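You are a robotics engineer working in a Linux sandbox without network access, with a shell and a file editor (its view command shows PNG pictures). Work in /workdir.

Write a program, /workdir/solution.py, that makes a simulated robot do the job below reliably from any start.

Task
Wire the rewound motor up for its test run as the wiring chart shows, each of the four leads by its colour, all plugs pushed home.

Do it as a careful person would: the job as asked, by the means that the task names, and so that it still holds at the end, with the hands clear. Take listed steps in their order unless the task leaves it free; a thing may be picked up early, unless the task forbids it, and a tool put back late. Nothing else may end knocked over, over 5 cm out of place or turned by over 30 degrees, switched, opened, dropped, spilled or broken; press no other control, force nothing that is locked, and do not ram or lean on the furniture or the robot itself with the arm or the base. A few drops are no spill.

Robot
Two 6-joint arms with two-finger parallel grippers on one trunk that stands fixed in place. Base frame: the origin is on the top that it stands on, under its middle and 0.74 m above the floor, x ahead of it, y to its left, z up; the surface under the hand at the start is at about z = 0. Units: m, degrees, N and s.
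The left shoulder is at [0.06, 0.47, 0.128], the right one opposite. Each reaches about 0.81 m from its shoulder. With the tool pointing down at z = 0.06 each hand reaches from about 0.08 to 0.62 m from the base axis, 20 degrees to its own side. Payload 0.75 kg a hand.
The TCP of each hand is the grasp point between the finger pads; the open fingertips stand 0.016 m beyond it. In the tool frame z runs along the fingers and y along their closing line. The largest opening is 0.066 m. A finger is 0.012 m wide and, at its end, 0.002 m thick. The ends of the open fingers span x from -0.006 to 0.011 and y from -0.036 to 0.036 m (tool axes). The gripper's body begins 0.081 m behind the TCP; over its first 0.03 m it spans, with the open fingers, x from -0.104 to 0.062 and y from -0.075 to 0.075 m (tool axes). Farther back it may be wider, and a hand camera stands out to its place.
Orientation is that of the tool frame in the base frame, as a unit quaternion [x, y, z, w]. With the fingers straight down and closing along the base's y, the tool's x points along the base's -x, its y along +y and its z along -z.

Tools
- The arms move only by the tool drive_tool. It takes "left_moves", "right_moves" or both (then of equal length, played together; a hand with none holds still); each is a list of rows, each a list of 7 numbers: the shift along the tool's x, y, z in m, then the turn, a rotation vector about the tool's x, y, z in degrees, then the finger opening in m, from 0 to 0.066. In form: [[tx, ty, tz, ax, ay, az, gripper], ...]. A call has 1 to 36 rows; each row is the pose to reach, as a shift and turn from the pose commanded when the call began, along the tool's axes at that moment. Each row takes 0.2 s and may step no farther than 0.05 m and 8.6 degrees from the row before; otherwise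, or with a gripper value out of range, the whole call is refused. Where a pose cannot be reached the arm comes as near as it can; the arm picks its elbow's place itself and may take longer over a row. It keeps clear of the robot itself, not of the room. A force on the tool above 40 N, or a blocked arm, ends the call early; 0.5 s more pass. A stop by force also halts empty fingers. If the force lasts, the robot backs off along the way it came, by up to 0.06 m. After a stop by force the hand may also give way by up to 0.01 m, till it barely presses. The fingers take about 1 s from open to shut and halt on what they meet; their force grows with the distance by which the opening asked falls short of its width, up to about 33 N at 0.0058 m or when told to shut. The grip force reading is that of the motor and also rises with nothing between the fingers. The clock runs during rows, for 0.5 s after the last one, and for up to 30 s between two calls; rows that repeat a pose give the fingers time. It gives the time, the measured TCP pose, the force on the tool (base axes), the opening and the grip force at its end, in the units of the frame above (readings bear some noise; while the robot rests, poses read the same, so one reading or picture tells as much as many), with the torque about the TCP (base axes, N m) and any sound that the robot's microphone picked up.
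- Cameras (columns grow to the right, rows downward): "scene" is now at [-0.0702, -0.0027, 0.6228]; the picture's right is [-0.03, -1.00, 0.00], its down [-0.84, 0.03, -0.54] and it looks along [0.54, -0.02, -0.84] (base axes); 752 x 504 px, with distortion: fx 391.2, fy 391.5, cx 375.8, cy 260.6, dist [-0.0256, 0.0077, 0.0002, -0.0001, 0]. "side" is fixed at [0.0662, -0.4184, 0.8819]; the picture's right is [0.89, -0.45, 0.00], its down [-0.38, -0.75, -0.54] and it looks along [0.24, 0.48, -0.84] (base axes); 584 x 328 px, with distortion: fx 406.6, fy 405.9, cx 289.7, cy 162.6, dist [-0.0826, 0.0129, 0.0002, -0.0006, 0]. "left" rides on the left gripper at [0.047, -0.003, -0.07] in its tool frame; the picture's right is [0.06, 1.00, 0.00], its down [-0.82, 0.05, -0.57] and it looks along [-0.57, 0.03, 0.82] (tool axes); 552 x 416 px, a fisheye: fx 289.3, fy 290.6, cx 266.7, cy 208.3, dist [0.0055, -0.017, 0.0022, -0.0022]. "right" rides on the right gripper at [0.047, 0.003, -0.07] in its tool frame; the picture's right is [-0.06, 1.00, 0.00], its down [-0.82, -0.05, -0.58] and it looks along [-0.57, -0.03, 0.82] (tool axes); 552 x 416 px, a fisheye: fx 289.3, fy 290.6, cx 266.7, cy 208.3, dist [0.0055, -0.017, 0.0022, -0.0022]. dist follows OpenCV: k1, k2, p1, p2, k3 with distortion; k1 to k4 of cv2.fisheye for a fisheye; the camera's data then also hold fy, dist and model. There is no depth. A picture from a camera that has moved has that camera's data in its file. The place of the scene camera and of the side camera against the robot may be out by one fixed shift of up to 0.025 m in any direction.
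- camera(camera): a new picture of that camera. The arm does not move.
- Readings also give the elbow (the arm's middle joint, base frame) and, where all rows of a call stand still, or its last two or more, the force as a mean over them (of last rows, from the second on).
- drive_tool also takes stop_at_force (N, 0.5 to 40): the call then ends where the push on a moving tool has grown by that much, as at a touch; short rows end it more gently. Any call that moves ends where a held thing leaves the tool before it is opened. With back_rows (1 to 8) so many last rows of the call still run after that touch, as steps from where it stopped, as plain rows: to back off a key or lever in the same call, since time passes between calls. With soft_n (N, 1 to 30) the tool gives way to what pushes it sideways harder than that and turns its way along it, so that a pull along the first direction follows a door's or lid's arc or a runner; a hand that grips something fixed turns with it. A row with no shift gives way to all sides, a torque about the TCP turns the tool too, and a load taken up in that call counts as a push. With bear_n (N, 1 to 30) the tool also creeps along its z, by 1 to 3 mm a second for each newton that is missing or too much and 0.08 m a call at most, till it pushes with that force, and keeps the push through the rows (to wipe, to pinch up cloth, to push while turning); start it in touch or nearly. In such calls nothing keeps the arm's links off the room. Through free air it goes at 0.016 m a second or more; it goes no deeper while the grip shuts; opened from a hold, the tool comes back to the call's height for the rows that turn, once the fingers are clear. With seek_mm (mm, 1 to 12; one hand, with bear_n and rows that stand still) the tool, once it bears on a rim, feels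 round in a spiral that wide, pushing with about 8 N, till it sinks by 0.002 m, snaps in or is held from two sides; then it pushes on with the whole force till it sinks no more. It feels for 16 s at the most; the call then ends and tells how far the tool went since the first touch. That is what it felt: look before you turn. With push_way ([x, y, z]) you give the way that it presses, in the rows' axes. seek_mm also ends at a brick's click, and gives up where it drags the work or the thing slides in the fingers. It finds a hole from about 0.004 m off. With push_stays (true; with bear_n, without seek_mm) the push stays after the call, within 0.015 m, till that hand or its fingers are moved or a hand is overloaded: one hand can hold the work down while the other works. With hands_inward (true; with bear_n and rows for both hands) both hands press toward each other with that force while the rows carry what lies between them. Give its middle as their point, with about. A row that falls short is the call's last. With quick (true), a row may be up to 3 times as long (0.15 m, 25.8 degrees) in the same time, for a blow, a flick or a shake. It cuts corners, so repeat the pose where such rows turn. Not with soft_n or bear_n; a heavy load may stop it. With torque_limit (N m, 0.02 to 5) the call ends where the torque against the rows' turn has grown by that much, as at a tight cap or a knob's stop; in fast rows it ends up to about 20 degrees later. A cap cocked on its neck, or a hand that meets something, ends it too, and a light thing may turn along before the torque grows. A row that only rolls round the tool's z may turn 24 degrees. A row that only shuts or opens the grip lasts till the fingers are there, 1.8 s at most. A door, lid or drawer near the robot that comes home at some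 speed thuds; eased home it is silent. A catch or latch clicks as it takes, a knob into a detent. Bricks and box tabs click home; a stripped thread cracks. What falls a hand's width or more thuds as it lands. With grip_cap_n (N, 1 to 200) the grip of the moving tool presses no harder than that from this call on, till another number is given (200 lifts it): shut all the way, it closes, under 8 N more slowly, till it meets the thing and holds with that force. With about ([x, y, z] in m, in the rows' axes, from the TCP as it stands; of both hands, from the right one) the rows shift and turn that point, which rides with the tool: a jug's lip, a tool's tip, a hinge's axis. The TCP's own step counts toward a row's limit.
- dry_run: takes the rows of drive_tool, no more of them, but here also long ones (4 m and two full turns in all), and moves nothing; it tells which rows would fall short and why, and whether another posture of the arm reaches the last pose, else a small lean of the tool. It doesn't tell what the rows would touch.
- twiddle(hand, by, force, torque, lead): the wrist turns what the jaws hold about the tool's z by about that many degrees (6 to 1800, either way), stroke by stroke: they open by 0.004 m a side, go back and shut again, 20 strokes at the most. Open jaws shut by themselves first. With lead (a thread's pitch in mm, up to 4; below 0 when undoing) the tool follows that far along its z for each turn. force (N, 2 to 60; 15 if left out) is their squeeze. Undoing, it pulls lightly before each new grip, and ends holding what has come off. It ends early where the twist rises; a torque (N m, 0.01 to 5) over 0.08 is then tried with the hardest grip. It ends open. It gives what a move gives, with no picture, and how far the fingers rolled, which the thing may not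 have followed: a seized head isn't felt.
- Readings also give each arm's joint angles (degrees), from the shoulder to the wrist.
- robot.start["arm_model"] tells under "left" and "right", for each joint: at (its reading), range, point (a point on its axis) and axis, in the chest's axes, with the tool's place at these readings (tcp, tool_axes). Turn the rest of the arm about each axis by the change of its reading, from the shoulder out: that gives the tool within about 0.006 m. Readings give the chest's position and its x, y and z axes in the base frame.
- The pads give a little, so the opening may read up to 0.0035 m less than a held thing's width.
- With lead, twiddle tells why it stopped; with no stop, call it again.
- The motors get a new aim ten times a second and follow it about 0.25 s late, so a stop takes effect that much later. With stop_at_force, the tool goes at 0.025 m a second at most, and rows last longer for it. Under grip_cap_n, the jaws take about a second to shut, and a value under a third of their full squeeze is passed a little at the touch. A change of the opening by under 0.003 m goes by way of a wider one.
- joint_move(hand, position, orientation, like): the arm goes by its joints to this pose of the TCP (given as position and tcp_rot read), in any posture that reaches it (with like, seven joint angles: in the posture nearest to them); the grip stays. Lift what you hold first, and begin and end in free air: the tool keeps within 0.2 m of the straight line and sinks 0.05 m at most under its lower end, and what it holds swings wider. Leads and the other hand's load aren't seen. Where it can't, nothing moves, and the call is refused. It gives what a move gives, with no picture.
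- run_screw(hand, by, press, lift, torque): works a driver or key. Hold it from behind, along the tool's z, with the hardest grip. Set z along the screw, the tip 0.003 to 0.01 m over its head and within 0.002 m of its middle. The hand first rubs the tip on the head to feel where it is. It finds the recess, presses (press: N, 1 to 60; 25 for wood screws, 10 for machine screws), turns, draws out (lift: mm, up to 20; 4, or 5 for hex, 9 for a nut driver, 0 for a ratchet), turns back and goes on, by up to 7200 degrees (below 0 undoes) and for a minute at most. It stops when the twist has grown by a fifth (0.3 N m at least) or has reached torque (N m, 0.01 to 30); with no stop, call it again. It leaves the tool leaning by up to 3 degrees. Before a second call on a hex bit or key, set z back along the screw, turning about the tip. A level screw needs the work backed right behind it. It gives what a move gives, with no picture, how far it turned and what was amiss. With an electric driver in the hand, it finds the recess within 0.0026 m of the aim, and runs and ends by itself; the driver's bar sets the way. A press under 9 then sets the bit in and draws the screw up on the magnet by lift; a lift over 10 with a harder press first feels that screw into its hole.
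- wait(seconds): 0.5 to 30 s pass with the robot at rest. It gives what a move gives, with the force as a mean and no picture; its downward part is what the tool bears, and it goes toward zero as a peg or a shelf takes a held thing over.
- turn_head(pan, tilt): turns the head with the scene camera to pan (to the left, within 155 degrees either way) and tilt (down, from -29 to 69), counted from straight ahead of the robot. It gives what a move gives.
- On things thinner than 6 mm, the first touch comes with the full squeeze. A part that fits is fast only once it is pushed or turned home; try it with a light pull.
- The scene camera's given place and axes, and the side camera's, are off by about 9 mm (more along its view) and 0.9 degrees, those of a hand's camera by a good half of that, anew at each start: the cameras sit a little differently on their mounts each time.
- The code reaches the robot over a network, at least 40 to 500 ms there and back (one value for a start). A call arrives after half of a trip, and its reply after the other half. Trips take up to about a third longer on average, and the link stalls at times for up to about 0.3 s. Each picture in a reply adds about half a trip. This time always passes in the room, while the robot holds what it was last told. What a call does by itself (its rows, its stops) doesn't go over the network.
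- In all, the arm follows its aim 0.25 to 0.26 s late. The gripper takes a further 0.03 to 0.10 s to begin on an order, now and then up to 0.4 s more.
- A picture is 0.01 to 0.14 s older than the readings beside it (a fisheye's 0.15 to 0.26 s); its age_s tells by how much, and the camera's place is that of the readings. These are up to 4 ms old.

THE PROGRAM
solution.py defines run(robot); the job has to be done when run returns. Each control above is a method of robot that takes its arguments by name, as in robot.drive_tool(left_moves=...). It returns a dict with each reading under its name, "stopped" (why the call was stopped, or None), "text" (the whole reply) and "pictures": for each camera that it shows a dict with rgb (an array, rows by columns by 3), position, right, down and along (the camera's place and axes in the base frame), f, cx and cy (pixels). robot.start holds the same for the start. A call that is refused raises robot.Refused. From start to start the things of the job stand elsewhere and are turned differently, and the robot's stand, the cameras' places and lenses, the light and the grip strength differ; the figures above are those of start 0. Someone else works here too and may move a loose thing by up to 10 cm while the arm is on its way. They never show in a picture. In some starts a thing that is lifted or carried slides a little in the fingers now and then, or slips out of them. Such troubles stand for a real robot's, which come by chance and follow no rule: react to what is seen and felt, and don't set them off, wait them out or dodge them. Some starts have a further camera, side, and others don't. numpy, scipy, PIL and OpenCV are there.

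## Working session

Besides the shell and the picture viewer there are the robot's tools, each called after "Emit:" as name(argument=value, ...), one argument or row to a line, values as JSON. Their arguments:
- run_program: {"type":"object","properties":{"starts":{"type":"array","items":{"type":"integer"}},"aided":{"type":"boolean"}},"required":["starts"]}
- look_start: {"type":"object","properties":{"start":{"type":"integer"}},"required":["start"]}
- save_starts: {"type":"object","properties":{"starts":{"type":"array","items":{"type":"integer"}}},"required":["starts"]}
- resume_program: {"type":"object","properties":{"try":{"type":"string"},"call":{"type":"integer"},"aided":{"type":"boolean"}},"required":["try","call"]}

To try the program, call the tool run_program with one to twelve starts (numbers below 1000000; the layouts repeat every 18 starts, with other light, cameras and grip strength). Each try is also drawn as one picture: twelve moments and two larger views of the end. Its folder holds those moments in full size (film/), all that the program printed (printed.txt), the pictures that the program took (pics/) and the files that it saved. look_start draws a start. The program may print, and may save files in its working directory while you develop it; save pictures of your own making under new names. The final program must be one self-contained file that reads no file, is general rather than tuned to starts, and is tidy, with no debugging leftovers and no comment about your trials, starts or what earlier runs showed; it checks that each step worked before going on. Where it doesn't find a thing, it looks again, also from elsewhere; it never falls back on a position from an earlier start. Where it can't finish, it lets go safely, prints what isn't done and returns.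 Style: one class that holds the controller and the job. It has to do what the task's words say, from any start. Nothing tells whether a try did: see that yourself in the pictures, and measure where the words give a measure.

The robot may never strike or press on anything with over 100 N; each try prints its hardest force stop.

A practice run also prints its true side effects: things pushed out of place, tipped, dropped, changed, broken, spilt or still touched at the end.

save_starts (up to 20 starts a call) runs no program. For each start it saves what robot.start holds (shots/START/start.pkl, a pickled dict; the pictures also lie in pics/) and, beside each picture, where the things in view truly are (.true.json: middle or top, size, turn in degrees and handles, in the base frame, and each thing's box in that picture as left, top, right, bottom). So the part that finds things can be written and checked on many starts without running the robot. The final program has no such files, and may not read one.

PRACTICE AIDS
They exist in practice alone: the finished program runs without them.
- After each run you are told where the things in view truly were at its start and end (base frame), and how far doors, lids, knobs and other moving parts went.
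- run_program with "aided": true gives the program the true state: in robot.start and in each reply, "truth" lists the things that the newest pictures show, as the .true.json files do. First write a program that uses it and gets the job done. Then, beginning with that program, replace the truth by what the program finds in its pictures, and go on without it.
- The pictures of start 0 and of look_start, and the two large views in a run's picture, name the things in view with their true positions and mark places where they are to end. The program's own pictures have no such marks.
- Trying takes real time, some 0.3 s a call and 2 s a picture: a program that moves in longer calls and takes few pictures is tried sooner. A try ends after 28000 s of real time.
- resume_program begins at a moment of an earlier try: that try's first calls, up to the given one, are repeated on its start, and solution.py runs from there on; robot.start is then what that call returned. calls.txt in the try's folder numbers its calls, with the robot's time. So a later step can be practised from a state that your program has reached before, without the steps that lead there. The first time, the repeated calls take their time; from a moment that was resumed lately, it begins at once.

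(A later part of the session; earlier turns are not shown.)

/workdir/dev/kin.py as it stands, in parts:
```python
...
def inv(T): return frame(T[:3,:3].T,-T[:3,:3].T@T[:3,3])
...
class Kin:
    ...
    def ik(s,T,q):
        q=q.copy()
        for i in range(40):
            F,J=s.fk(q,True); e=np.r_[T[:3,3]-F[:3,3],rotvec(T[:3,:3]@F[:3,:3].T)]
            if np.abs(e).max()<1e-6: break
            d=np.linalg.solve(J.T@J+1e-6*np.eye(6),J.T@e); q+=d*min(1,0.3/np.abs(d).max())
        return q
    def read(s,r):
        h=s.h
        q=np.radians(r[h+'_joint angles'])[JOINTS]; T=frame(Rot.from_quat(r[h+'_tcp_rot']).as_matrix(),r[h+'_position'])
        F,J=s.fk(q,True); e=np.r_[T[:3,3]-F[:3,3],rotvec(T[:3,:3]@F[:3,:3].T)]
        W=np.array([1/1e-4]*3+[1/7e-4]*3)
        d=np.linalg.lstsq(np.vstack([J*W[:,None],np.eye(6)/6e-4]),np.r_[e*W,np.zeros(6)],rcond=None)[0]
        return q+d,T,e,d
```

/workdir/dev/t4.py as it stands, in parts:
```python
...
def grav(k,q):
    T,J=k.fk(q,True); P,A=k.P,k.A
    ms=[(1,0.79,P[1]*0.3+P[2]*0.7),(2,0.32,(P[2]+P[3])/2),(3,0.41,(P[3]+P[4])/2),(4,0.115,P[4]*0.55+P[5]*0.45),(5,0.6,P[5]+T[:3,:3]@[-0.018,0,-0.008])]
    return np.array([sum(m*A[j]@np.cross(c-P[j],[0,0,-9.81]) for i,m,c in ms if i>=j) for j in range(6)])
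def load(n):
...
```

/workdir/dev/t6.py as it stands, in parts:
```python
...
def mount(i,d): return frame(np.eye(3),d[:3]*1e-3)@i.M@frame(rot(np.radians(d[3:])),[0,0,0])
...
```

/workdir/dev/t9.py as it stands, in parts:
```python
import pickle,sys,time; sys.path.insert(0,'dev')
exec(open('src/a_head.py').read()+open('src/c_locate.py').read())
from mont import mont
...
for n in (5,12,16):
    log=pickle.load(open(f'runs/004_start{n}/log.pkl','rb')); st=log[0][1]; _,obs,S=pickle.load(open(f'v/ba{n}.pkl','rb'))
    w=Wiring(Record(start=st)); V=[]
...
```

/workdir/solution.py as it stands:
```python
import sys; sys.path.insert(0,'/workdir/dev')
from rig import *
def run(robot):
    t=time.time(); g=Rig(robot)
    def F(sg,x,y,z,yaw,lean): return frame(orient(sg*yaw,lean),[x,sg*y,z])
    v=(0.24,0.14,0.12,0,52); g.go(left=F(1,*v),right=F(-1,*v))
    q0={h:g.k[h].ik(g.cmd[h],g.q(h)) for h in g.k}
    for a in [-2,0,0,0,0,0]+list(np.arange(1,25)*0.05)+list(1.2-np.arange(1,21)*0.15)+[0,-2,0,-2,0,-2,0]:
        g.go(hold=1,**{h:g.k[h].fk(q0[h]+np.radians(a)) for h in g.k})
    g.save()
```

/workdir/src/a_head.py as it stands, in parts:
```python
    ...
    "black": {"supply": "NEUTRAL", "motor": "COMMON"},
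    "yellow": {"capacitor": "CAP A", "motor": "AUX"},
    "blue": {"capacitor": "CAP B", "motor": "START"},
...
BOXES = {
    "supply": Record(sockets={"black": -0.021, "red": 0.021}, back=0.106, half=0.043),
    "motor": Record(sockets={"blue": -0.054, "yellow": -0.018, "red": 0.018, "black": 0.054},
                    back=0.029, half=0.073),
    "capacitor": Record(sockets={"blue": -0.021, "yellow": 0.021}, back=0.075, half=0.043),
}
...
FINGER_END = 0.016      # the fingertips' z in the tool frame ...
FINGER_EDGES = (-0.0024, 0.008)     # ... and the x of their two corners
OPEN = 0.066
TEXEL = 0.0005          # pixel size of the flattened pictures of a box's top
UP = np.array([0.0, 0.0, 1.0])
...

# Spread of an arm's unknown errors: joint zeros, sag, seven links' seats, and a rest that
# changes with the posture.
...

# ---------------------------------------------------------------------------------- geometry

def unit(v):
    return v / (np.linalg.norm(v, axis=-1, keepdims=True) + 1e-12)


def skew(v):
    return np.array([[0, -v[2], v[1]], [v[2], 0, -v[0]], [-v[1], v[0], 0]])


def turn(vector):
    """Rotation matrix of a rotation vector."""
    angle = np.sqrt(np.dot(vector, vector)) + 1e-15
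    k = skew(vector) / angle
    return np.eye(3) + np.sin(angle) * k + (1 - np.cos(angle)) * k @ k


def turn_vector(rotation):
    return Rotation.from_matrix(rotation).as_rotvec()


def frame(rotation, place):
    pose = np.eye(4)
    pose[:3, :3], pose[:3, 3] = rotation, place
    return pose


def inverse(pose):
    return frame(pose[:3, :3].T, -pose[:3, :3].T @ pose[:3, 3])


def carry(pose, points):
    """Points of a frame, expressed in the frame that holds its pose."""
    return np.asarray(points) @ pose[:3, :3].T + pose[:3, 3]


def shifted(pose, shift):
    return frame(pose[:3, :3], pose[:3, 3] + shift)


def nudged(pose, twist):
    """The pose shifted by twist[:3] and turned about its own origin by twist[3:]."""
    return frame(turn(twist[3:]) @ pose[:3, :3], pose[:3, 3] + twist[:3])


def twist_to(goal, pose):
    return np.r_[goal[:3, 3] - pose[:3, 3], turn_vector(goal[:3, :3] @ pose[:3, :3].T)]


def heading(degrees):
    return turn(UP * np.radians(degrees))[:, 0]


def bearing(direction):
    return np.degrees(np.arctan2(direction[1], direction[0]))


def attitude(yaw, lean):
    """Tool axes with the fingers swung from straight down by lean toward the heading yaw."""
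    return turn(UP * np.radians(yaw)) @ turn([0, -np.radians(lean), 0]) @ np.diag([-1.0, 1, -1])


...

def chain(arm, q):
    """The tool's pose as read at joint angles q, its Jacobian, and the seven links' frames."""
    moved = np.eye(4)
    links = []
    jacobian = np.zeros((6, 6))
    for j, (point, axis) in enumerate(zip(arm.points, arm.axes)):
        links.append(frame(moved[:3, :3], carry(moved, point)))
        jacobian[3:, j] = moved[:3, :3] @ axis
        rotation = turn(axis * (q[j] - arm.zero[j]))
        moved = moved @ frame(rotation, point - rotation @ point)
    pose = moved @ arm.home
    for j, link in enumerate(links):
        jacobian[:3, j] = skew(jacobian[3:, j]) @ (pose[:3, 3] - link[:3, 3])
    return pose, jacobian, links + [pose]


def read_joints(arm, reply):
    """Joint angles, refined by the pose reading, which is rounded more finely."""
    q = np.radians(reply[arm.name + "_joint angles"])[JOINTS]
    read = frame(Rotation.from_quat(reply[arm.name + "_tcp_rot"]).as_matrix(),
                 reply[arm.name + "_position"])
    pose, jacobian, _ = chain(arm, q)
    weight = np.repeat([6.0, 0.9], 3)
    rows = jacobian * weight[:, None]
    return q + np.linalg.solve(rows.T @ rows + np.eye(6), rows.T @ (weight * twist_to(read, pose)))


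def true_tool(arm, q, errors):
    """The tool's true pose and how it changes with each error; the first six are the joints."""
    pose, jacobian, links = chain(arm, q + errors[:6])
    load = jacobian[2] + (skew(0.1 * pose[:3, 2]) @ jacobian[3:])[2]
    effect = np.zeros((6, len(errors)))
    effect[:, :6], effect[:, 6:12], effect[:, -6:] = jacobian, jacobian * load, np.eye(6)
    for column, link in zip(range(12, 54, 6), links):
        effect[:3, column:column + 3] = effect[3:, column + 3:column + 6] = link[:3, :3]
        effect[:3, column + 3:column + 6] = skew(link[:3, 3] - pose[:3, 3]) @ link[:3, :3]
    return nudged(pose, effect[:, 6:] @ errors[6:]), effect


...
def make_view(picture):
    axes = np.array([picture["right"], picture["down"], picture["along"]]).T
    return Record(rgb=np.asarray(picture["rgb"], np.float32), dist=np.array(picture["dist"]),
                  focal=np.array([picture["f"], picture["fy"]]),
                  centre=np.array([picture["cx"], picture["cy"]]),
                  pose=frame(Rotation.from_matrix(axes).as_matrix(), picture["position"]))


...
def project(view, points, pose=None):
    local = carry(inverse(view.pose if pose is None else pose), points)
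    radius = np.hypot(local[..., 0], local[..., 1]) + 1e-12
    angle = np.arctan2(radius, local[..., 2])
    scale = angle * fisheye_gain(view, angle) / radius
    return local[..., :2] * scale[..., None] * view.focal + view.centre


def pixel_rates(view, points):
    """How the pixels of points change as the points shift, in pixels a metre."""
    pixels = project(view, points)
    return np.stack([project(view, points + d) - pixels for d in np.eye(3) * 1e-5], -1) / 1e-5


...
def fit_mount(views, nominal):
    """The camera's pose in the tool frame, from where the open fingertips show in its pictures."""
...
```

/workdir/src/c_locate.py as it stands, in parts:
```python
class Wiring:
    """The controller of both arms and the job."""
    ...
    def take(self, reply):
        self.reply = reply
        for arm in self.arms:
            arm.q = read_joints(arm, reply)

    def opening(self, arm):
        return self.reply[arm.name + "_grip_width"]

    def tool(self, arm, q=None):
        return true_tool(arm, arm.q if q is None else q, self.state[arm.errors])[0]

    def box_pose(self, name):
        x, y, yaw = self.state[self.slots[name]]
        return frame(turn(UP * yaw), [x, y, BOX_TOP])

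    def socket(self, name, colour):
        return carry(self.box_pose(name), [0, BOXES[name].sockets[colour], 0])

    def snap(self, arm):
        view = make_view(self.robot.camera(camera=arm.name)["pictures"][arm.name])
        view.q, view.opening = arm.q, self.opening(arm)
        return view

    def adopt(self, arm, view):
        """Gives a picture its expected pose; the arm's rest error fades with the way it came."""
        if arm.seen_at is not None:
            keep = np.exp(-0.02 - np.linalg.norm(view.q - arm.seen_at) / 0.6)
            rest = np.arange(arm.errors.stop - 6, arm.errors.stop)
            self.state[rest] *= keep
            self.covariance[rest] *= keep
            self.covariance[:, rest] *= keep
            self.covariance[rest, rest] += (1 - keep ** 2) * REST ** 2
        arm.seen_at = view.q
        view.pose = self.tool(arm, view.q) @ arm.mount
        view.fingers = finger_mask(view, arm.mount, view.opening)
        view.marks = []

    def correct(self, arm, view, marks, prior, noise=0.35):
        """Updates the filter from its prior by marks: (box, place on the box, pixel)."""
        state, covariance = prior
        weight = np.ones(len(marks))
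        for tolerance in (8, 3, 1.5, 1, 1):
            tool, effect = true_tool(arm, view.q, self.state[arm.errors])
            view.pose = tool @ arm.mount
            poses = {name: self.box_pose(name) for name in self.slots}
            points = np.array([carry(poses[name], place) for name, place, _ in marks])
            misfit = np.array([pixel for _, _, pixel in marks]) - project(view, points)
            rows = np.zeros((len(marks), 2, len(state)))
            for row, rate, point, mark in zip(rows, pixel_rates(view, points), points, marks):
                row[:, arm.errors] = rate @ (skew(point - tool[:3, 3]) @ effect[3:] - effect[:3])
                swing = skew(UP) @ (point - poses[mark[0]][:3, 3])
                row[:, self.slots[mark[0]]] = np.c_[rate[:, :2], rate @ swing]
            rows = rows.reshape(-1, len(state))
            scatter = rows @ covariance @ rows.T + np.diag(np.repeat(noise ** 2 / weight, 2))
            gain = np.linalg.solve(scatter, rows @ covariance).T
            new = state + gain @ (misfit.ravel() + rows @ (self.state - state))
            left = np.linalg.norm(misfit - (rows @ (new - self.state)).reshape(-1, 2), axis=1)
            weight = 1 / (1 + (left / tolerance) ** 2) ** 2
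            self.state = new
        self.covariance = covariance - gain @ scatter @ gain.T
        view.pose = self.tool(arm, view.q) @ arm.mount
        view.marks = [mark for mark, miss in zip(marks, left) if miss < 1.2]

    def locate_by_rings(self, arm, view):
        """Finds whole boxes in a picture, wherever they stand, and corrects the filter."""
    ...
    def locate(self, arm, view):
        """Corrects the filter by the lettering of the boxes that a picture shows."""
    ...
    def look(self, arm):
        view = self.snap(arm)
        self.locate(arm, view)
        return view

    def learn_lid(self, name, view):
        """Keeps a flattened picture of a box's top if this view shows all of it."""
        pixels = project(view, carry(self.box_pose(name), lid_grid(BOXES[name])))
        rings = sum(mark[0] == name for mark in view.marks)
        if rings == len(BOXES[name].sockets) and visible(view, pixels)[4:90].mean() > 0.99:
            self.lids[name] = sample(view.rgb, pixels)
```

View /workdir/v/a.png

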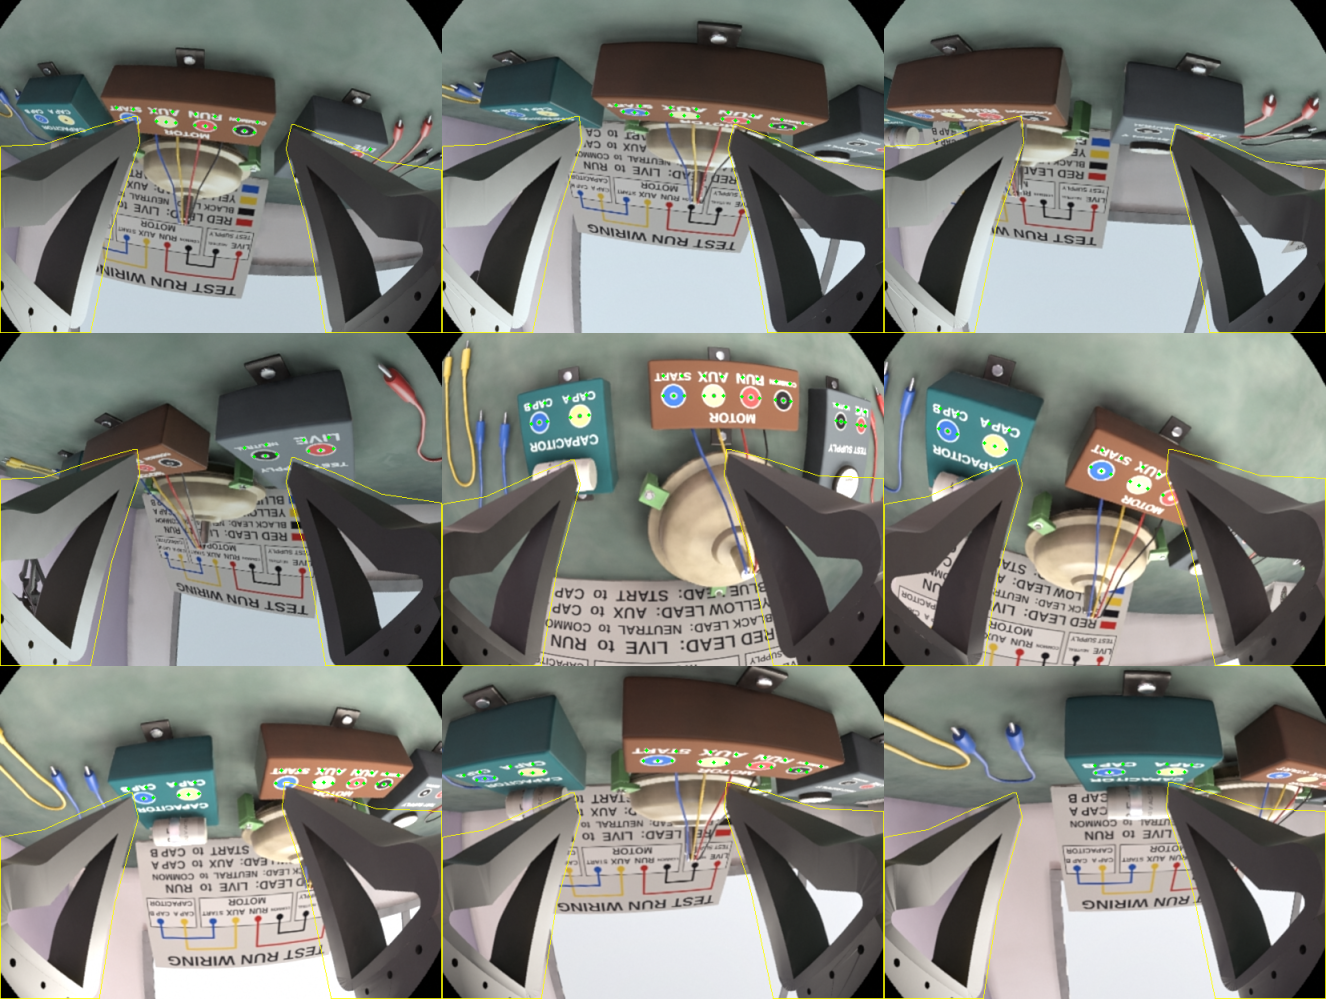

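```bash
cd /workdir; cat > dev/t10.py <<'E'
import pickle,sys,time; sys.path.insert(0,'dev')
from t4 import grav
from kin import Kin
exec(open('src/a_head.py').read()+open('src/c_locate.py').read().replace('noise=0.35','noise=0.15'))
from scipy.optimize import minimize
np.set_printoptions(precision=2,suppress=True,linewidth=200)
DATA=[]
for n in (5,12,16):
    log=pickle.load(open(f'runs/004_start{n}/log.pkl','rb')); st=log[0][1]
    w=Wiring(Record(start=st)); V=[]; way={a.name:np.zeros(6) for a in w.arms}
    for l in log:
        if l[0]=='drive':
            q0=[a.q for a in w.arms]; w.take(l[2])
            for a,q in zip(w.arms,q0):
                way[a.name]=np.clip(way[a.name]+(a.q-q)/0.003,-1,1)
                if a.name in l[3] and len(l[3][a.name])>3:
                    k=Kin(st,a.name); way[a.name]=np.clip(way[a.name]+(k.ik(l[3][a.name][-1],a.q)-k.ik(l[3][a.name][-3],a.q))/0.003,-1,1)
        if l[0]=='pic':
            a=w.arms[l[1]=='right']; v=make_view(l[2]['pictures'][l[1]]); v.q=a.q; v.opening=0.066; v.arm=a; v.way=way[a.name]; V.append(v); v.g=grav(Kin(st,a.name),a.q)
            v.given=twist_to(v.pose@inverse(a.mount),chain(a,a.q)[0]); v.tau=chain(a,a.q)[1].T@np.r_[l[3][a.name+'_force'],l[3][a.name+'_torque']]
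    for a in w.arms: a.mount=fit_mount([make_view(st['pictures'][a.name])]+[v for v in V[:4] if v.arm is a],a.mount)
    for i in [2,3,0,1,12,13,22,14,21,15]: w.locate_by_rings(V[i].arm,V[i])
    for i,b in {12:'supply',13:'capacitor',22:'motor'}.items(): w.locate_by_rings(V[i].arm,V[i]); w.learn_lid(b,V[i])
    for v in V: w.locate(v.arm,v)
    V=[v for v in V if v.marks]; x=w.state.copy()
    for a in w.arms: x[a.errors][-6:]=0
    # columns: per arm 54 + grav6 + signgrav6 + way6 + tau6 + given2, boxes 9, per view 12
    m=54+26; N=2*m+9+12*len(V); A=[];Y=[]
    for k,v in enumerate(V):
        a=v.arm; T0,eff=true_tool(a,v.q,x[a.errors]); tool=v.pose@inverse(a.mount); J=eff[:,:6]; o=m*(a.name=='right')
        E=np.zeros((6,N)); E[:,o:o+m]=np.c_[eff[:,:54],J*v.g,J*np.tanh(v.g/0.02),J*v.way,J*v.tau,v.given*[1,1,1,0,0,0],v.given*[0,0,0,1,1,1]]; E[:,2*m+9+12*k:2*m+21+12*k]=np.c_[np.eye(6),J]
        tw=twist_to(tool,T0)+eff@x[a.errors]
        for name,place,px in v.marks:
            B=w.box_pose(name); P=carry(B,place); rate=pixel_rates(v,P); R=rate@np.c_[-np.eye(3),skew(P-tool[:3,3])]
            row=R@E; b=2*m+3*list(BOXES).index(name); row[:,b:b+3]=np.c_[rate[:,:2],rate@skew(UP)@(P-B[:3,3])]
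            A.append(row); Y.append(px-project(v,P)+R@tw)
    A=np.vstack(A)/0.13;Y=np.concatenate(Y)/0.13; DATA.append((A.T@A,A.T@Y,Y@Y,len(V)))
    print(n,x[-9:]*np.tile([1e3,1e3,57.3],3))
d=np.pi/180
names='off sagproxy base_t base_r link_t link_r tool_t tool_r grav_a grav_w sgn way1 way tau given rest_t rest_r restq1 restq'.split()
def sig(h,nv):
    h=dict(zip(names,h)); a=np.r_[[h['off']*d]*6,[h['sagproxy']*d]*6,[h['base_t']*1e-3]*3,[h['base_r']*d]*3,np.tile([h['link_t']*1e-3]*3+[h['link_r']*d]*3,5),[h['tool_t']*1e-3]*3,[h['tool_r']*d]*3,[h['grav_a']*d]*3,[h['grav_w']*d]*3,[h['sgn']*d]*6,h['way1']*d,[h['way']*d]*5,[h['tau']*d]*6,[h['given']]*2]
    return np.r_[a,a,[.1]*9,np.tile([h['rest_t']*1e-3]*3+[h['rest_r']*d]*3+[h['restq1']*d]+[h['restq']*d]*5,nv)]
def nll(lh,show=False):
    t=0; g=np.zeros(len(lh))
    for H,b,yy,nv in DATA:
        s=sig(np.exp(lh),nv); M=H*s*s[:,None]+np.eye(len(s)); C=np.linalg.inv(M); z=C@(s*b); t+=0.5*(yy-z@(s*b)+np.linalg.slogdet(M)[1])
        gi=1-np.diag(C)-z*z
        for k in range(len(lh)): g[k]+=gi[sig(np.exp(lh+np.eye(len(lh))[k]),nv)!=s].sum()
        if show:
            for a in (z*s)[:2*m].reshape(2,-1): print('off',a[:6]/d,'tool',a[48:51]*1e3,'grav',a[54:60]/d,'\n   sgn',a[60:66]/d,'way',a[66:72]/d,'given',a[78:])
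    return t,g
r=minimize(nll,np.log([1.5,1,1,.2,1,.2,1,.5,.1,.5,.1,.1,.1,.05,.5,.3,.1,.1,.1]),jac=True,method='L-BFGS-B',bounds=[(-6,3)]*len(names))
print(r.fun,dict(zip(names,np.exp(r.x).round(3).tolist()))); nll(r.x,True)
E
time python3 dev/t10.py
```

```text
5 [ 286.39  186.3    -0.88  271.07   26.6    -0.85  279.78 -133.25   -0.82]
12 [ 290.23  187.01   -1.03  274.44   27.39   -1.02  282.67 -132.45   -0.98]Traceback (most recent call last):
  File "/workdir/dev/t10.py", line 37, in <module>
    A=np.vstack(A)/0.13;Y=np.concatenate(Y)/0.13; DATA.append((A.T@A,A.T@Y,Y@Y,len(V)))
      ~~~~~~~~~^^^
    return _nx.concatenate(arrs, 0, dtype=dtype, casting=casting)
           ~~~~~~~~~~~~~~~^^^^^^^^^^^^^^^^^^^^^^^^^^^^^^^^^^^^^^^
ValueError: need at least one array to concatenate

real	0m23.029s
user	0m26.288s
sys	0m0.427s
```

```bash
cd /workdir; python3 - <<'E'
s=open('dev/t10.py').read()
s=s.replace("    for v in V: w.locate(v.arm,v)\n","""    for i in (16,23,5,4,0,1):
        if len(w.lids)<3:
            w.locate_by_rings(V[i].arm,V[i])
            for b in BOXES:
                if b not in w.lids and (b=='motor' or (b=='supply')==(V[i].arm.side>0)): w.learn_lid(b,V[i])
    for v in V: w.locate(v.arm,v)
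""")
open('dev/t10.py','w').write(s)
E
time python3 dev/t10.py
```

```text
5 [ 286.39  186.3    -0.88  271.07   26.6    -0.85  279.78 -133.25   -0.82]
12 [ 290.23  187.01   -1.03  274.44   27.39   -1.02  282.67 -132.45   -0.98]
16 [ 239.08  187.79   -0.55  224.58   28.1    -0.53  234.1  -131.86   -0.56]
1949.73216315995 {'off': 1.398, 'sagproxy': 0.002, 'base_t': 0.002, 'base_r': 0.182, 'link_t': 0.396, 'link_r': 0.002, 'tool_t': 0.681, 'tool_r': 0.337, 'grav_a': 0.002, 'grav_w': 0.077, 'sgn': 0.008, 'way1': 0.002, 'way': 0.011, 'tau': 0.009, 'given': 0.653, 'rest_t': 0.214, 'rest_r': 0.002, 'restq1': 0.021, 'restq': 0.019}
off [ 1.02 -0.02 -0.07  0.11 -1.71  1.22] tool [0.81 1.32 1.13] grav [ 0.   -0.   -0.    0.01  0.05 -0.  ] 
   sgn [ 0. -0. -0. -0.  0. -0.] way [ 0.   -0.    0.   -0.01 -0.   -0.01] given [-1.51  0.95]
off [-1.53  0.25  0.12  2.13  2.23 -1.45] tool [ 0.36  0.12 -0.19] grav [ 0.   -0.    0.   -0.01 -0.04 -0.  ] 
   sgn [ 0.  0.  0.  0. -0. -0.] way [-0.    0.   -0.   -0.   -0.01  0.  ] given [0.27 0.09]
off [ 1.34  0.38 -0.17 -0.84 -3.02  2.62] tool [0.28 0.1  0.84] grav [ 0.   -0.   -0.   -0.02 -0.05 -0.  ] 
   sgn [ 0.  0. -0. -0.  0. -0.] way [ 0.    0.   -0.   -0.02 -0.   -0.01] given [-0.34  0.07]
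off [-1.64 -0.01  0.1   2.09  1.51 -1.41] tool [ 0.52  0.22 -0.03] grav [ 0.   -0.    0.   -0.01 -0.05 -0.  ] 
   sgn [ 0. -0.  0. -0. -0. -0.] way [ 0.   -0.   -0.01 -0.   -0.   -0.01] given [0.4  0.44]
off [ 0.06 -0.14  0.07  1.63 -2.05 -3.2 ] tool [0.51 0.28 0.84] grav [ 0.   -0.   -0.   -0.01  0.03 -0.  ] 
   sgn [ 0. -0.  0. -0.  0. -0.] way [-0.   -0.   -0.   -0.01 -0.   -0.  ] given [-0.18  0.6 ]
off [-0.86  0.12 -0.08  0.9   0.64  0.73] tool [0.2  0.11 0.37] grav [ 0.    0.   -0.   -0.02 -0.   -0.  ] 
   sgn [ 0.  0. -0. -0.  0. -0.] way [-0.    0.   -0.   -0.01 -0.01 -0.  ] given [0.54 0.45]
real	0m35.674s
user	0m46.308s
sys	0m0.302s
```

```bash
cd /workdir; python3 - <<'E'
s=open('src/a_head.py').read()
a=s.index("# Spread of an arm's unknown"); b=s.index("# ---------------------------------------------------------------------------------- geometry")
s=s[:a]+'''# Spread of an arm's unknown errors: its joints' zeros, the seat of its base, the seat of its
# hand, and a rest that changes with the posture.
REST = np.r_[[0.0004] * 3, np.radians([0.06] * 3)]
ARM_ERRORS = np.r_[np.radians([1.5, 0.4, 0.4, 2.5, 2.5, 2.5]), [0.0007] * 3, np.radians([0.1] * 3),
                   [0.0007] * 3, np.radians([0.4] * 3), REST]


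'''+s[b:]
a=s.index("def chain("); b=s.index("def read_joints")
s=s[:a]+'''def chain(arm, q):
    """The tool's pose as read at joint angles q, its Jacobian, and the joints' places."""
    moved = np.eye(4)
    points, axes = np.zeros((6, 3)), np.zeros((6, 3))
    for j, (point, axis) in enumerate(zip(arm.points, arm.axes)):
        points[j], axes[j] = carry(moved, point), moved[:3, :3] @ axis
        rotation = turn(axis * (q[j] - arm.zero[j]))
        moved = moved @ frame(rotation, point - rotation @ point)
    pose = moved @ arm.home
    return pose, np.c_[np.cross(axes, pose[:3, 3] - points), axes].T, points


'''+s[b:]
a=s.index("    pose, jacobian, links = chain(arm, q + errors"); b=s.index("    return nudged(pose, effect[:, 6:]")
s=s[:a]+'''    pose, jacobian, points = chain(arm, q + errors[:6])
    effect = np.c_[jacobian, np.eye(6), np.zeros((6, 6)), np.eye(6)]
    effect[:3, 9:12] = skew(points[0] - pose[:3, 3])
    effect[:3, 12:15] = effect[3:, 15:18] = pose[:3, :3]
'''+s[b:]
s=s.replace("FINGER_EDGES = (-0.0024, 0.008)","FINGER_EDGES = (-0.002, 0.0084)")
open('src/a_head.py','w').write(s)
s=open('src/c_locate.py').read()
s=s.replace("noise=0.35","noise=0.2").replace("np.exp(-0.02 -","np.exp(-0.1 -")
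open('src/c_locate.py','w').write(s)
E
cat > src/b_plugs.py <<'E'
E
cat > src/d_motion.py <<'E'
    # ----------------------------------------------------------------------------------- motion

    def solve(self, arm, goal, q=None):
        """Joint angles near q that truly put the tool at goal, or None."""
        q = (arm.q if q is None else q).copy()
        for _ in range(40):
            pose, effect = true_tool(arm, q, self.state[arm.errors])
            miss, jacobian = twist_to(goal, pose), effect[:, :6]
            if abs(miss).max() < 2e-5:
                margin = np.minimum(q - arm.limits[:, 0], arm.limits[:, 1] - q)
                return q if margin.min() > 0.04 else None
            step = np.linalg.solve(jacobian.T @ jacobian + 1e-5 * np.eye(6), jacobian.T @ miss)
            q += step * min(1, 0.35 / abs(step).max())
        return None

    def glide(self, arm, goals, pace):
        """Rows of joint angles through the goals, with the tool going by about pace a row."""
        rows, q = [], arm.q
        for goal in goals:
            poses = [chain(arm, part)[0] for part in np.linspace(q, goal, 5)]
            steps = np.array([twist_to(b, a) for a, b in zip(poses, poses[1:])]).reshape(4, 2, 3)
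            far, swing = 4 * np.linalg.norm(steps, axis=2).max(0)
            count = int(max(far / pace, swing / 0.11, abs(goal - q).max() / 0.13)) + 1
            rows += list(np.linspace(q, goal, count + 1)[1:])
            q = goal
        return rows

    def drive(self, *moves, free=True):
        """Plays (arm, rows of joint angles), leading each joint by what its friction takes."""
        length = max(len(rows) for _, rows in moves)
        plans = []
        for arm, rows in moves:
            orders, way = [], np.zeros(6)
            for before, q in zip([arm.q] + rows, rows):
                way = np.clip(way + (q - before) / 0.0012, -1, 1)
                orders.append(q + arm.droop + arm.slack * way)
            plans.append((arm, orders + orders[-1:] * (length - len(rows)), way, arm.q))
        if not self.play(*[plan[:2] for plan in plans]):
            return False
        for arm, orders, way, start in plans:
            if free:
                surprise = orders[-1] - arm.q - arm.droop - arm.slack * way
                arm.droop += 0.5 * surprise * abs(way)
                arm.slack = np.clip(arm.slack + 0.15 * surprise * way, 0.001, 0.025)
        return True

    def play(self, *moves, **options):
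        """Sends (arm, rows of joint orders) as they are; False if the robot stopped short."""
        for first in range(0, len(moves[0][1]), 24):
            for arm, orders in moves:
                poses = [chain(arm, q)[0] for q in orders[first:first + 24]]
                steps = [inverse(arm.ordered) @ pose for pose in poses]
                options[arm.name + "_moves"] = [
                    np.r_[step[:3, 3], np.degrees(turn_vector(step[:3, :3])), arm.grip].tolist()
                    for step in steps]
                arm.ordered, arm.order = poses[-1], orders[first:first + 24][-1]
            self.take(self.robot.drive_tool(**options))
            if self.reply["stopped"]:
                for arm, _ in moves:
                    arm.ordered, arm.order = chain(arm, arm.q)[0], arm.q
                return False
        return True

    def move(self, arm, goal, pace=0.035):
        return self.drive((arm, self.glide(arm, [self.solve(arm, goal)], pace)))

    def settle(self, arm, goal, point, tolerance, tries=6):
        """Corrects the hand till a point of the tool frame is where goal puts it."""
        for _ in range(tries):
            pose, effect = true_tool(arm, arm.q, self.state[arm.errors])
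            miss = np.r_[carry(goal, point) - carry(pose, point), twist_to(goal, pose)[3:]]
            weight = 1 / np.r_[tolerance, [0.025] * 3]
            if np.linalg.norm((miss * weight)[:3]) < 1 and abs(miss * weight)[3:].max() < 1.2:
                return True
            rows = effect[:, :6].copy()
            rows[:3] -= skew(pose[:3, :3] @ point) @ rows[3:]
            rows *= weight[:, None]
            moving = list(range(6))
            while True:
                step = np.zeros(6)
                part = rows[:, moving]
                step[moving] = np.linalg.solve(part.T @ part + 100 * np.eye(len(moving)),
                                               part.T @ (miss * weight))
                share = abs(step[moving]) * np.linalg.norm(part, axis=0)
                if share.min() > 0.45 or len(moving) == 1:
                    break
                del moving[share.argmin()]
            self.drive((arm, [arm.q + step]))
        return False

    def set_grip(self, arm, opening):
        arm.grip = opening
        return self.play((arm, [arm.order]))

    # ----------------------------------------------------------------------------------- survey

    def lookout(self, arm, place, height, yaw=0, lean=-15):
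        """The tool pose whose camera sees place just beyond the fingertips, from that height."""
        axes = attitude(yaw, lean)
        sight = axes @ arm.mount[:3, :3] @ [0, -0.33, 1]
        eye = place + sight * (height - place[2]) / sight[2]
        return frame(axes, eye - axes @ arm.mount[:3, 3])

    def move_both(self, goals):
        self.drive(*[(arm, self.glide(arm, [self.solve(arm, goal)], 0.035))
                     for arm, goal in zip(self.arms, goals)])

    def survey(self):
        """Calibrates both hands' cameras and finds the three boxes."""
        views = {arm.name: [] for arm in self.arms}
        for x, y, z, yaw, lean in ((0.27, 0.16, 0.24, 0, -12), (0.27, 0.29, 0.2, -25, -15)):
            self.move_both([frame(attitude(arm.side * yaw, lean), [x, arm.side * y, z])
                            for arm in self.arms])
            for arm in self.arms:
                views[arm.name].append(self.snap(arm))
        for arm in self.arms:
            first = make_view(self.robot.start["pictures"][arm.name])
            arm.mount = fit_mount([first] + views[arm.name], arm.mount)
            for view in views[arm.name]:
                self.locate_by_rings(arm, view)
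        own = list(zip(self.arms, ("supply", "capacitor")))
        for height, lean in ((0.16, 35), (0.17, -15)):
            self.move_both([self.lookout(arm, self.box_pose(name)[:3, 3], height, 0, lean)
                            for arm, name in own])
            for arm, name in own:
                view = self.snap(arm)
                self.locate_by_rings(arm, view)
                if lean < 0:
                    self.learn_lid(name, view)
        self.move_both([self.lookout(self.arms[0], self.box_pose("motor")[:3, 3], 0.21),
                        frame(attitude(0, -10), [0.28, -0.3, 0.2])])
        view = self.snap(self.arms[0])
        self.locate_by_rings(self.arms[0], view)
        self.learn_lid("motor", view)

E
cat > dev/logrobot.py <<'E'
import pickle, time, numpy as np
class LogRobot:
    """Development wrapper: records every call and reply."""
    def __init__(s,robot):
        s.r=robot; s.start=robot.start; s.Refused=robot.Refused; s.n=0; s.f=open('log.pkl','wb'); pickle.dump(('start',{},robot.start),s.f); s.truth=robot.start.get('truth'); s.t=0
    def note(s,*a): pickle.dump(('note',s.n,a),s.f); s.f.flush()
    def __getattr__(s,name):
        def call(**k):
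            r=getattr(s.r,name)(**k); s.n+=1; pickle.dump((name,k,r),s.f); s.f.flush()
            if r.get('truth'): s.truth=r['truth']
            s.t=r.get('t',s.t)
            if r.get('stopped'): print(f'[{s.n}] STOPPED',r['stopped'])
            for a in r:
                if 'sound' in a or 'heard' in a: print(f'[{s.n}]',a,r[a])
            return r
        return call
def load(f):
    out=[]
    with open(f,'rb') as h:
        while True:
            try: out.append(pickle.load(h))
            except Exception: return out
E
cat > dev/exp1.py <<'E'

import sys; sys.path.insert(0,'/workdir/dev')
from logrobot import LogRobot
np.set_printoptions(precision=1,suppress=True,linewidth=200)
def run(robot):
    robot=LogRobot(robot); w=Wiring(robot); w.survey(); print(list(w.lids),w.state[-9:]*np.tile([1e3,1e3,57.3],3))
    def tr(c): return [(t['centre'],t['yaw'],t['tilt']) for t in robot.truth if t['name']==c+' test plug']
    for arm,c,box in ((w.arms[0],'red','supply'),(w.arms[1],'yellow','capacitor')):
        t=min((t for t in robot.start['truth'] if t['name']==c+' test plug'),key=lambda t:abs(t['centre'][1]))
        a=heading(t['yaw']-90); p=np.array(t['centre'])-0.002*a
        R=attitude(bearing(-a),-35); corner=np.array([FINGER_EDGES[0],0,FINGER_END])
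        G=frame(R,p-0.002*a-0.006*UP-R@corner)
        arm.grip=0.03; w.move(arm,shifted(G,0.12*UP)); w.look(arm); w.move(arm,shifted(G,0.02*UP),0.02); w.settle(arm,shifted(G,0.018*UP),corner,[.001,.001,.003]); w.look(arm)
        for h in (0.006,0.003,0.001,0,-0.001,-0.002):
            w.drive((arm,[w.solve(arm,shifted(G,h*UP))]),free=h>0.002); print('down',h,(carry(w.tool(arm),corner)-carry(G,corner))*1e3,w.reply[arm.name+'_force'])
        w.look(arm); w.set_grip(arm,0.0); print('grip',w.opening(arm),w.reply[arm.name+'_gripper_force'],(carry(w.tool(arm),corner)-carry(G,corner))*1e3); w.look(arm); print(tr(c))
        I=inverse(w.tool(arm)); hp=carry(I,p); ha=I[:3,:3]@a; hp[1]=0; ha[1]=0; ha=unit(ha); robot.note('held',c,hp,ha)
        w.move(arm,shifted(G,0.03*UP),0.01); w.look(arm); print(tr(c),carry(w.tool(arm),hp+0.002*ha)*1e3)
        w.move(arm,shifted(G,0.10*UP),0.02)
        S=w.socket(box,c); tip=hp+0.028*ha; R=attitude(0,np.degrees(np.arctan2(ha[0],ha[2]))); H=frame(R,S-R@tip)
        w.move(arm,frame(attitude(0,10),(G[:3,3]+H[:3,3])/2+0.1*UP),0.02); w.move(arm,shifted(H,0.04*UP),0.02); w.look(arm); print(tr(c),carry(w.tool(arm),hp+0.002*ha)*1e3)
        robot.camera(camera='scene')
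        S=w.socket(box,c);H=frame(R,S-R@tip); w.move(arm,shifted(H,0.008*UP),0.01); w.look(arm); S=w.socket(box,c);H=frame(R,S-R@tip)
        for i in range(8):
            print('settle',(carry(w.tool(arm),tip)-S)*1e3)
            if w.settle(arm,shifted(H,0.003*UP),tip,[.0005,.0005,.0015],1): break
        w.look(arm); print(tr(c),carry(w.tool(arm),hp+0.002*ha)*1e3,S*1e3)
        for h in (0.001,-0.001,-0.003,-0.006,-0.010,-0.014,-0.018,-0.022,-0.026):
            w.drive((arm,[w.solve(arm,shifted(H,h*UP))]),free=False); e=(carry(w.tool(arm),tip)-S); print('push',h,e*1e3,w.reply[arm.name+'_force'],w.reply['text'].split('\n')[-1])
            if h in(-0.003,-0.014,-0.026): w.look(arm); print(tr(c))
            if h<-0.007 and e[2]>-0.003: break
        w.look(arm); w.set_grip(arm,0.026); w.move(arm,shifted(w.tool(arm),-0.04*w.tool(arm)[:3,2]),0.01); w.look(arm); print(tr(c))
        w.move(arm,shifted(w.tool(arm),0.12*UP)); w.move(arm,frame(attitude(0,-10),[0.28,0.28*arm.side,0.22])); w.look(arm); robot.camera(camera='scene')
        robot.note('end',w.state,[a.mount for a in w.arms],w.lids)
E
cat src/a_head.py src/b_plugs.py src/c_locate.py src/d_motion.py dev/exp1.py > solution.py
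```

```text
(no output)
```

Emit:
run_program(
  starts=[5,17],
  aided=true,
)

```text
start 5: the program ran to its end; ended at 92 s after 105 calls; force stops 1, the hardest at 40 N; side effects: none; picture: runs/006_start5/film.png
truly, at the start (base frame, m): red test lead middle [0.281, 0.315, 0.003]; red test plug middle [0.173, 0.325, 0.006], turned -84.0 degrees; red test plug middle [0.177, 0.283, 0.006], turned -84.0 degrees; black test lead middle [0.327, 0.423, 0.003]; black test plug middle [0.218, 0.424, 0.006], turned -80.0 degrees; black test plug middle [0.226, 0.383, 0.006], turned -80.0 degrees; yellow test lead middle [0.402, -0.435, 0.003]; yellow test plug middle [0.328, -0.356, 0.006], turned -126.0 degrees; yellow test plug middle [0.303, -0.389, 0.006], turned -126.0 degrees; blue test lead middle [0.334, -0.204, 0.003]; blue test plug middle [0.224, -0.198, 0.006], turned -74.0 degrees; blue test plug middle [0.236, -0.238, 0.006], turned -74.0 degrees; wiring chart middle [0.614, -0.029, 0.133], turned -90.0 degrees
truly, at the end (base frame, m): red test lead middle [0.323, 0.272, 0.047]; red test plug middle [0.204, 0.322, 0.006], turned -103.0 degrees; red test plug middle [0.285, 0.211, 0.055], turned -88.0 degrees; black test lead middle [0.327, 0.423, 0.003]; black test plug middle [0.218, 0.424, 0.006], turned -80.0 degrees; black test plug middle [0.226, 0.383, 0.006], turned -80.0 degrees; yellow test lead middle [0.351, -0.171, 0.048]; yellow test plug middle [0.283, -0.109, 0.057], turned -94.0 degrees; yellow test plug middle [0.313, -0.31, 0.006], turned -22.0 degrees; blue test lead middle [0.334, -0.204, 0.003]; blue test plug middle [0.224, -0.198, 0.006], turned -74.0 degrees; blue test plug middle [0.236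, -0.238, 0.006], turned -74.0 degrees; slot insulator middle [0.231, 0.556, 0.028], turned 0.0 degrees; slot insulator middle [0.231, 0.59, 0.028], turned 0.0 degrees; knurled lock nut middle [0.315, 0.58, 0.007], turned -90.0 degrees; slot insulator middle [0.231, 0.624, 0.028], turned 0.0 degrees
 [ 0.3  0.6 -5.6] [-1.5, -0.2, 3.8] stops so far: 1, the hardest at 40 N
push -0.01 [ 0.7 -0.1 -8.1] [-2.0, -1.2, 5.5] stops so far: 1, the hardest at 40 N
push -0.014 [  0.8   0.1 -11.6] [-1.6, -0.4, 7.4] stops so far: 1, the hardest at 40 N
[([0.204, 0.322, 0.006], -103.0, 90), ([0.286, 0.211, 0.058], -88.0, 2)]
push -0.018 [  1.9  -0.2 -13.2] [-2.3, 2.8, 11.7] stops so far: 1, the hardest at 40 N
push -0.022 [  2.4  -0.2 -14.8] [-4.1, 4.7, 16.2] stops so far: 1, the hardest at 40 N
push -0.026 [  2.9  -0.6 -15.3] [-5.8, 5.3, 20.1] stops so far: 1, the hardest at 40 N
[([0.204, 0.322, 0.006], -103.0, 90), ([0.287, 0.211, 0.056], -88.0, 5)]
[([0.204, 0.322, 0.006], -103.0, 90), ([0.285, 0.211, 0.055], -88.0, 1)]
down 0.006 [-1.   0.3  4.8] [0.9, 0.6, 2.7]
down 0.003 [0.5 1.2 2.2] [-5.9, -1.6, 1.0]
down 0.001 [0.2 0.3 0.4] [2.4, -0.3, 1.3]
down 0 [0.  0.2 0.2] [-2.2, -0.1, 1.8]
down -0.001 [-0.2  0.3 -0.5] [-4.4, -0.8, 5.0]
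down -0.002 [-0.3  0.5 -0.6] [3.1, -1.3, 8.5]
grip 0.0109 20.0 [ 0.6  1.7 -0.9]
[([0.332, -0.349, 0.006], -126.0, 90), ([0.303, -0.389, 0.006], -126.0, 90)]
[([0.33, -0.351, 0.033], -125.0, 90), ([0.303, -0.39, 0.006], -126.0, 90)] [ 326.9 -356.6   33.4]
[([0.283, -0.107, 0.108], -98.0, 3), ([0.311, -0.316, 0.009], -3.0, 74)] [ 281.6 -110.2  111.1]
settle [ 0.2  0.7 11.8]
settle [0.1 0.4 3.6]
[([0.284, -0.109, 0.066], -98.0, 4), ([0.313, -0.31, 0.006], -22.0, 90)] [ 280.5 -111.3   70.7] [ 280.8 -111.7   40. ]
push 0.001 [1.  0.2 2.6] [-2.4, -6.8, 3.1] stops so far: 1, the hardest at 40 N
push -0.001 [0.7 0.3 0. ] [-1.8, -2.0, 4.8] stops so far: 1, the hardest at 40 N
push -0.003 [ 0.8  0.2 -0.2] [-2.2, -1.2, 6.8] stops so far: 1, the hardest at 40 N
[([0.285, -0.109, 0.061], -98.0, 3), ([0.313, -0.31, 0.006], -23.0, 90)]
push -0.006 [ 1.1  0.  -3.5] [-1.8, -0.1, 5.4] stops so far: 1, the hardest at 40 N
push -0.01 [ 1.6  0.3 -4.7] [-2.5, -3.3, 9.3] stops so far: 1, the hardest at 40 N
push -0.014 [ 2.5  0.8 -5.9] [-3.3, -6.5, 15.0] stops so far: 1, the hardest at 40 N
[([0.285, -0.108, 0.057], -97.0, 6), ([0.313, -0.31, 0.006], -23.0, 90)]
push -0.018 [ 3.3  1.2 -6.2] [-4.8, -7.4, 17.8] stops so far: 1, the hardest at 40 N
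push -0.022 [ 4.2  1.3 -7. ] [-5.7, -8.2, 19.5] stops so far: 1, the hardest at 40 N
push -0.026 [  5.7   1.  -10.9] [-4.9, -8.1, 21.0] stops so far: 1, the hardest at 40 N
[([0.286, -0.108, 0.056], -94.0, 7), ([0.313, -0.31, 0.006], -23.0, 90)]
[([0.283, -0.109, 0.057], -94.0, 0), ([0.313, -0.31, 0.006], -22.0, 90)]

start 17: the program ran to its end; ended at 91 s after 108 calls; force stops 5, the hardest at 49 N; side effects: none; picture: runs/006_start17/film.png
truly, at the start (base frame, m): red test lead middle [0.307, 0.279, 0.003]; red test plug middle [0.201, 0.299, 0.006], turned -90.0 degrees; red test plug middle [0.201, 0.257, 0.006], turned -90.0 degrees; black test lead middle [0.435, 0.387, 0.003]; black test plug middle [0.331, 0.42, 0.006], turned -96.0 degrees; black test plug middle [0.327, 0.378, 0.006], turned -96.0 degrees; yellow test lead middle [0.325, -0.296, 0.003]; yellow test plug middle [0.221, -0.326, 0.006], turned -63.0 degrees; yellow test plug middle [0.24, -0.363, 0.006], turned -63.0 degrees; blue test lead middle [0.356, -0.203, 0.016]; blue test plug middle [0.253, -0.236, 0.006], turned -51.0 degrees; blue test plug middle [0.279, -0.268, 0.006], turned -51.0 degrees; wiring chart middle [0.613, -0.088, 0.133], turned -91.0 degrees
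truly, at the end (base frame, m): red test lead middle [0.307, 0.278, 0.003]; red test plug middle [0.201, 0.299, 0.006], turned -90.0 degrees; red test plug middle [0.201, 0.248, 0.006], turned -85.0 degrees; black test lead middle [0.435, 0.387, 0.003]; black test plug middle [0.331, 0.42, 0.006], turned -96.0 degrees; black test plug middle [0.327, 0.378, 0.006], turned -96.0 degrees; yellow test lead middle [0.345, -0.175, 0.053]; yellow test plug middle [0.284, -0.109, 0.057], turned -99.0 degrees; yellow test plug middle [0.276, -0.294, 0.006], turned -35.0 degrees; blue test lead middle [0.356, -0.203, 0.015]; blue test plug middle [0.253, -0.236, 0.006], turned -51.0 degrees; blue test plug middle [0.279, -0.268, 0.006], turned -51.0 degrees; slot insulator middle [0.231, 0.556, 0.028], turned 0.0 degrees; slot insulator middle [0.231, 0.59, 0.028], turned 0.0 degrees; knurled lock nut middle [0.315, 0.58, 0.007], turned -90.0 degrees; slot insulator middle [0.231, 0.624, 0.028], turned 0.0 degrees
 N
push -0.01 [ 0.1 -0.4 -9.6] [-0.7, 0.3, 3.3] stops so far: 5, the hardest at 49 N
push -0.014 [  0.   -1.2 -13.8] [-0.7, -0.8, 3.1] stops so far: 5, the hardest at 49 N
[([0.201, 0.299, 0.006], -90.0, 90), ([0.201, 0.248, 0.006], -85.0, 90)]
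push -0.018 [  0.1  -0.6 -17.9] [-0.8, -1.3, 2.6] stops so far: 5, the hardest at 49 N
push -0.022 [  0.1  -1.5 -21. ] [-2.7, 1.6, 8.0] stops so far: 5, the hardest at 49 N
push -0.026 [  0.4  -1.7 -21.1] [-6.2, 5.9, 17.5] stops so far: 5, the hardest at 49 N
[([0.201, 0.299, 0.006], -90.0, 90), ([0.201, 0.248, 0.006], -85.0, 90)]
[([0.201, 0.299, 0.006], -90.0, 90), ([0.201, 0.248, 0.006], -85.0, 90)]
down 0.006 [0.3 0.2 6.6] [1.5, 0.8, 3.0]
down 0.003 [-1.   0.6  2.8] [-0.2, 0.0, 3.1]
down 0.001 [ 0.5 -0.3  0.8] [1.8, 0.3, 2.2]
down 0 [0.2 0.4 0.2] [-0.1, 0.4, 2.6]
down -0.001 [ 0.4  0.6 -0.6] [4.5, 1.6, 9.8]
down -0.002 [ 0.5  0.7 -0.6] [5.4, 3.5, 13.2]
grip 0.0105 21.2 [-0.   0.6 -0.6]
[([0.221, -0.325, 0.006], -64.0, 90), ([0.24, -0.363, 0.006], -63.0, 90)]
[([0.22, -0.326, 0.036], -64.0, 90), ([0.24, -0.364, 0.006], -63.0, 90)] [ 220.8 -326.5   36.3]
[([0.284, -0.108, 0.121], -92.0, 1), ([0.274, -0.298, 0.009], -13.0, 73)] [ 288.  -101.4  108.3]
settle [ 1.1 -0.1 12. ]
settle [ 0.3 -1.3  2.8]
settle [0.9 0.3 2.9]
settle [0.6 1.5 4.2]
settle [0.3 0.1 3.8]
[([0.283, -0.109, 0.08], -92.0, 1), ([0.276, -0.296, 0.008], -14.0, 75)] [ 288.6 -102.7   68.2] [ 288.2 -102.8   40. ]
push 0.001 [ 1.3 -1.1  0.5] [0.6, 6.0, -2.5] stops so far: 5, the hardest at 49 N
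push -0.001 [ 0.7 -0.2 -1.6] [-0.4, 0.8, 1.3] stops so far: 5, the hardest at 49 N
push -0.003 [ 0.4  0.  -3.1] [0.6, -0.1, 1.9] stops so far: 5, the hardest at 49 N
[([0.283, -0.11, 0.075], -92.0, 1), ([0.276, -0.294, 0.007], -28.0, 85)]
push -0.006 [-0.1 -0.2 -6.3] [1.0, 1.0, 1.6] stops so far: 5, the hardest at 49 N
push -0.01 [ -0.3  -0.  -10.3] [-0.7, 2.1, 1.4] stops so far: 5, the hardest at 49 N
push -0.014 [  0.7   0.1 -13.3] [-1.7, -5.5, 0.2] stops so far: 5, the hardest at 49 N
[([0.284, -0.109, 0.065], -99.0, 3), ([0.276, -0.294, 0.006], -32.0, 88)]
push -0.018 [  1.6  -0.7 -16.1] [-0.6, -1.0, 5.8] stops so far: 5, the hardest at 49 N
push -0.022 [  1.4  -1.  -18.9] [-0.9, -1.5, 7.5] stops so far: 5, the hardest at 49 N
push -0.026 [  1.3  -0.6 -20.4] [-2.3, -4.0, 10.6] stops so far: 5, the hardest at 49 N
[([0.284, -0.109, 0.057], -99.0, 3), ([0.276, -0.294, 0.006], -35.0, 90)]
[([0.284, -0.109, 0.057], -99.0, 2), ([0.276, -0.294, 0.006], -35.0, 90)]
```

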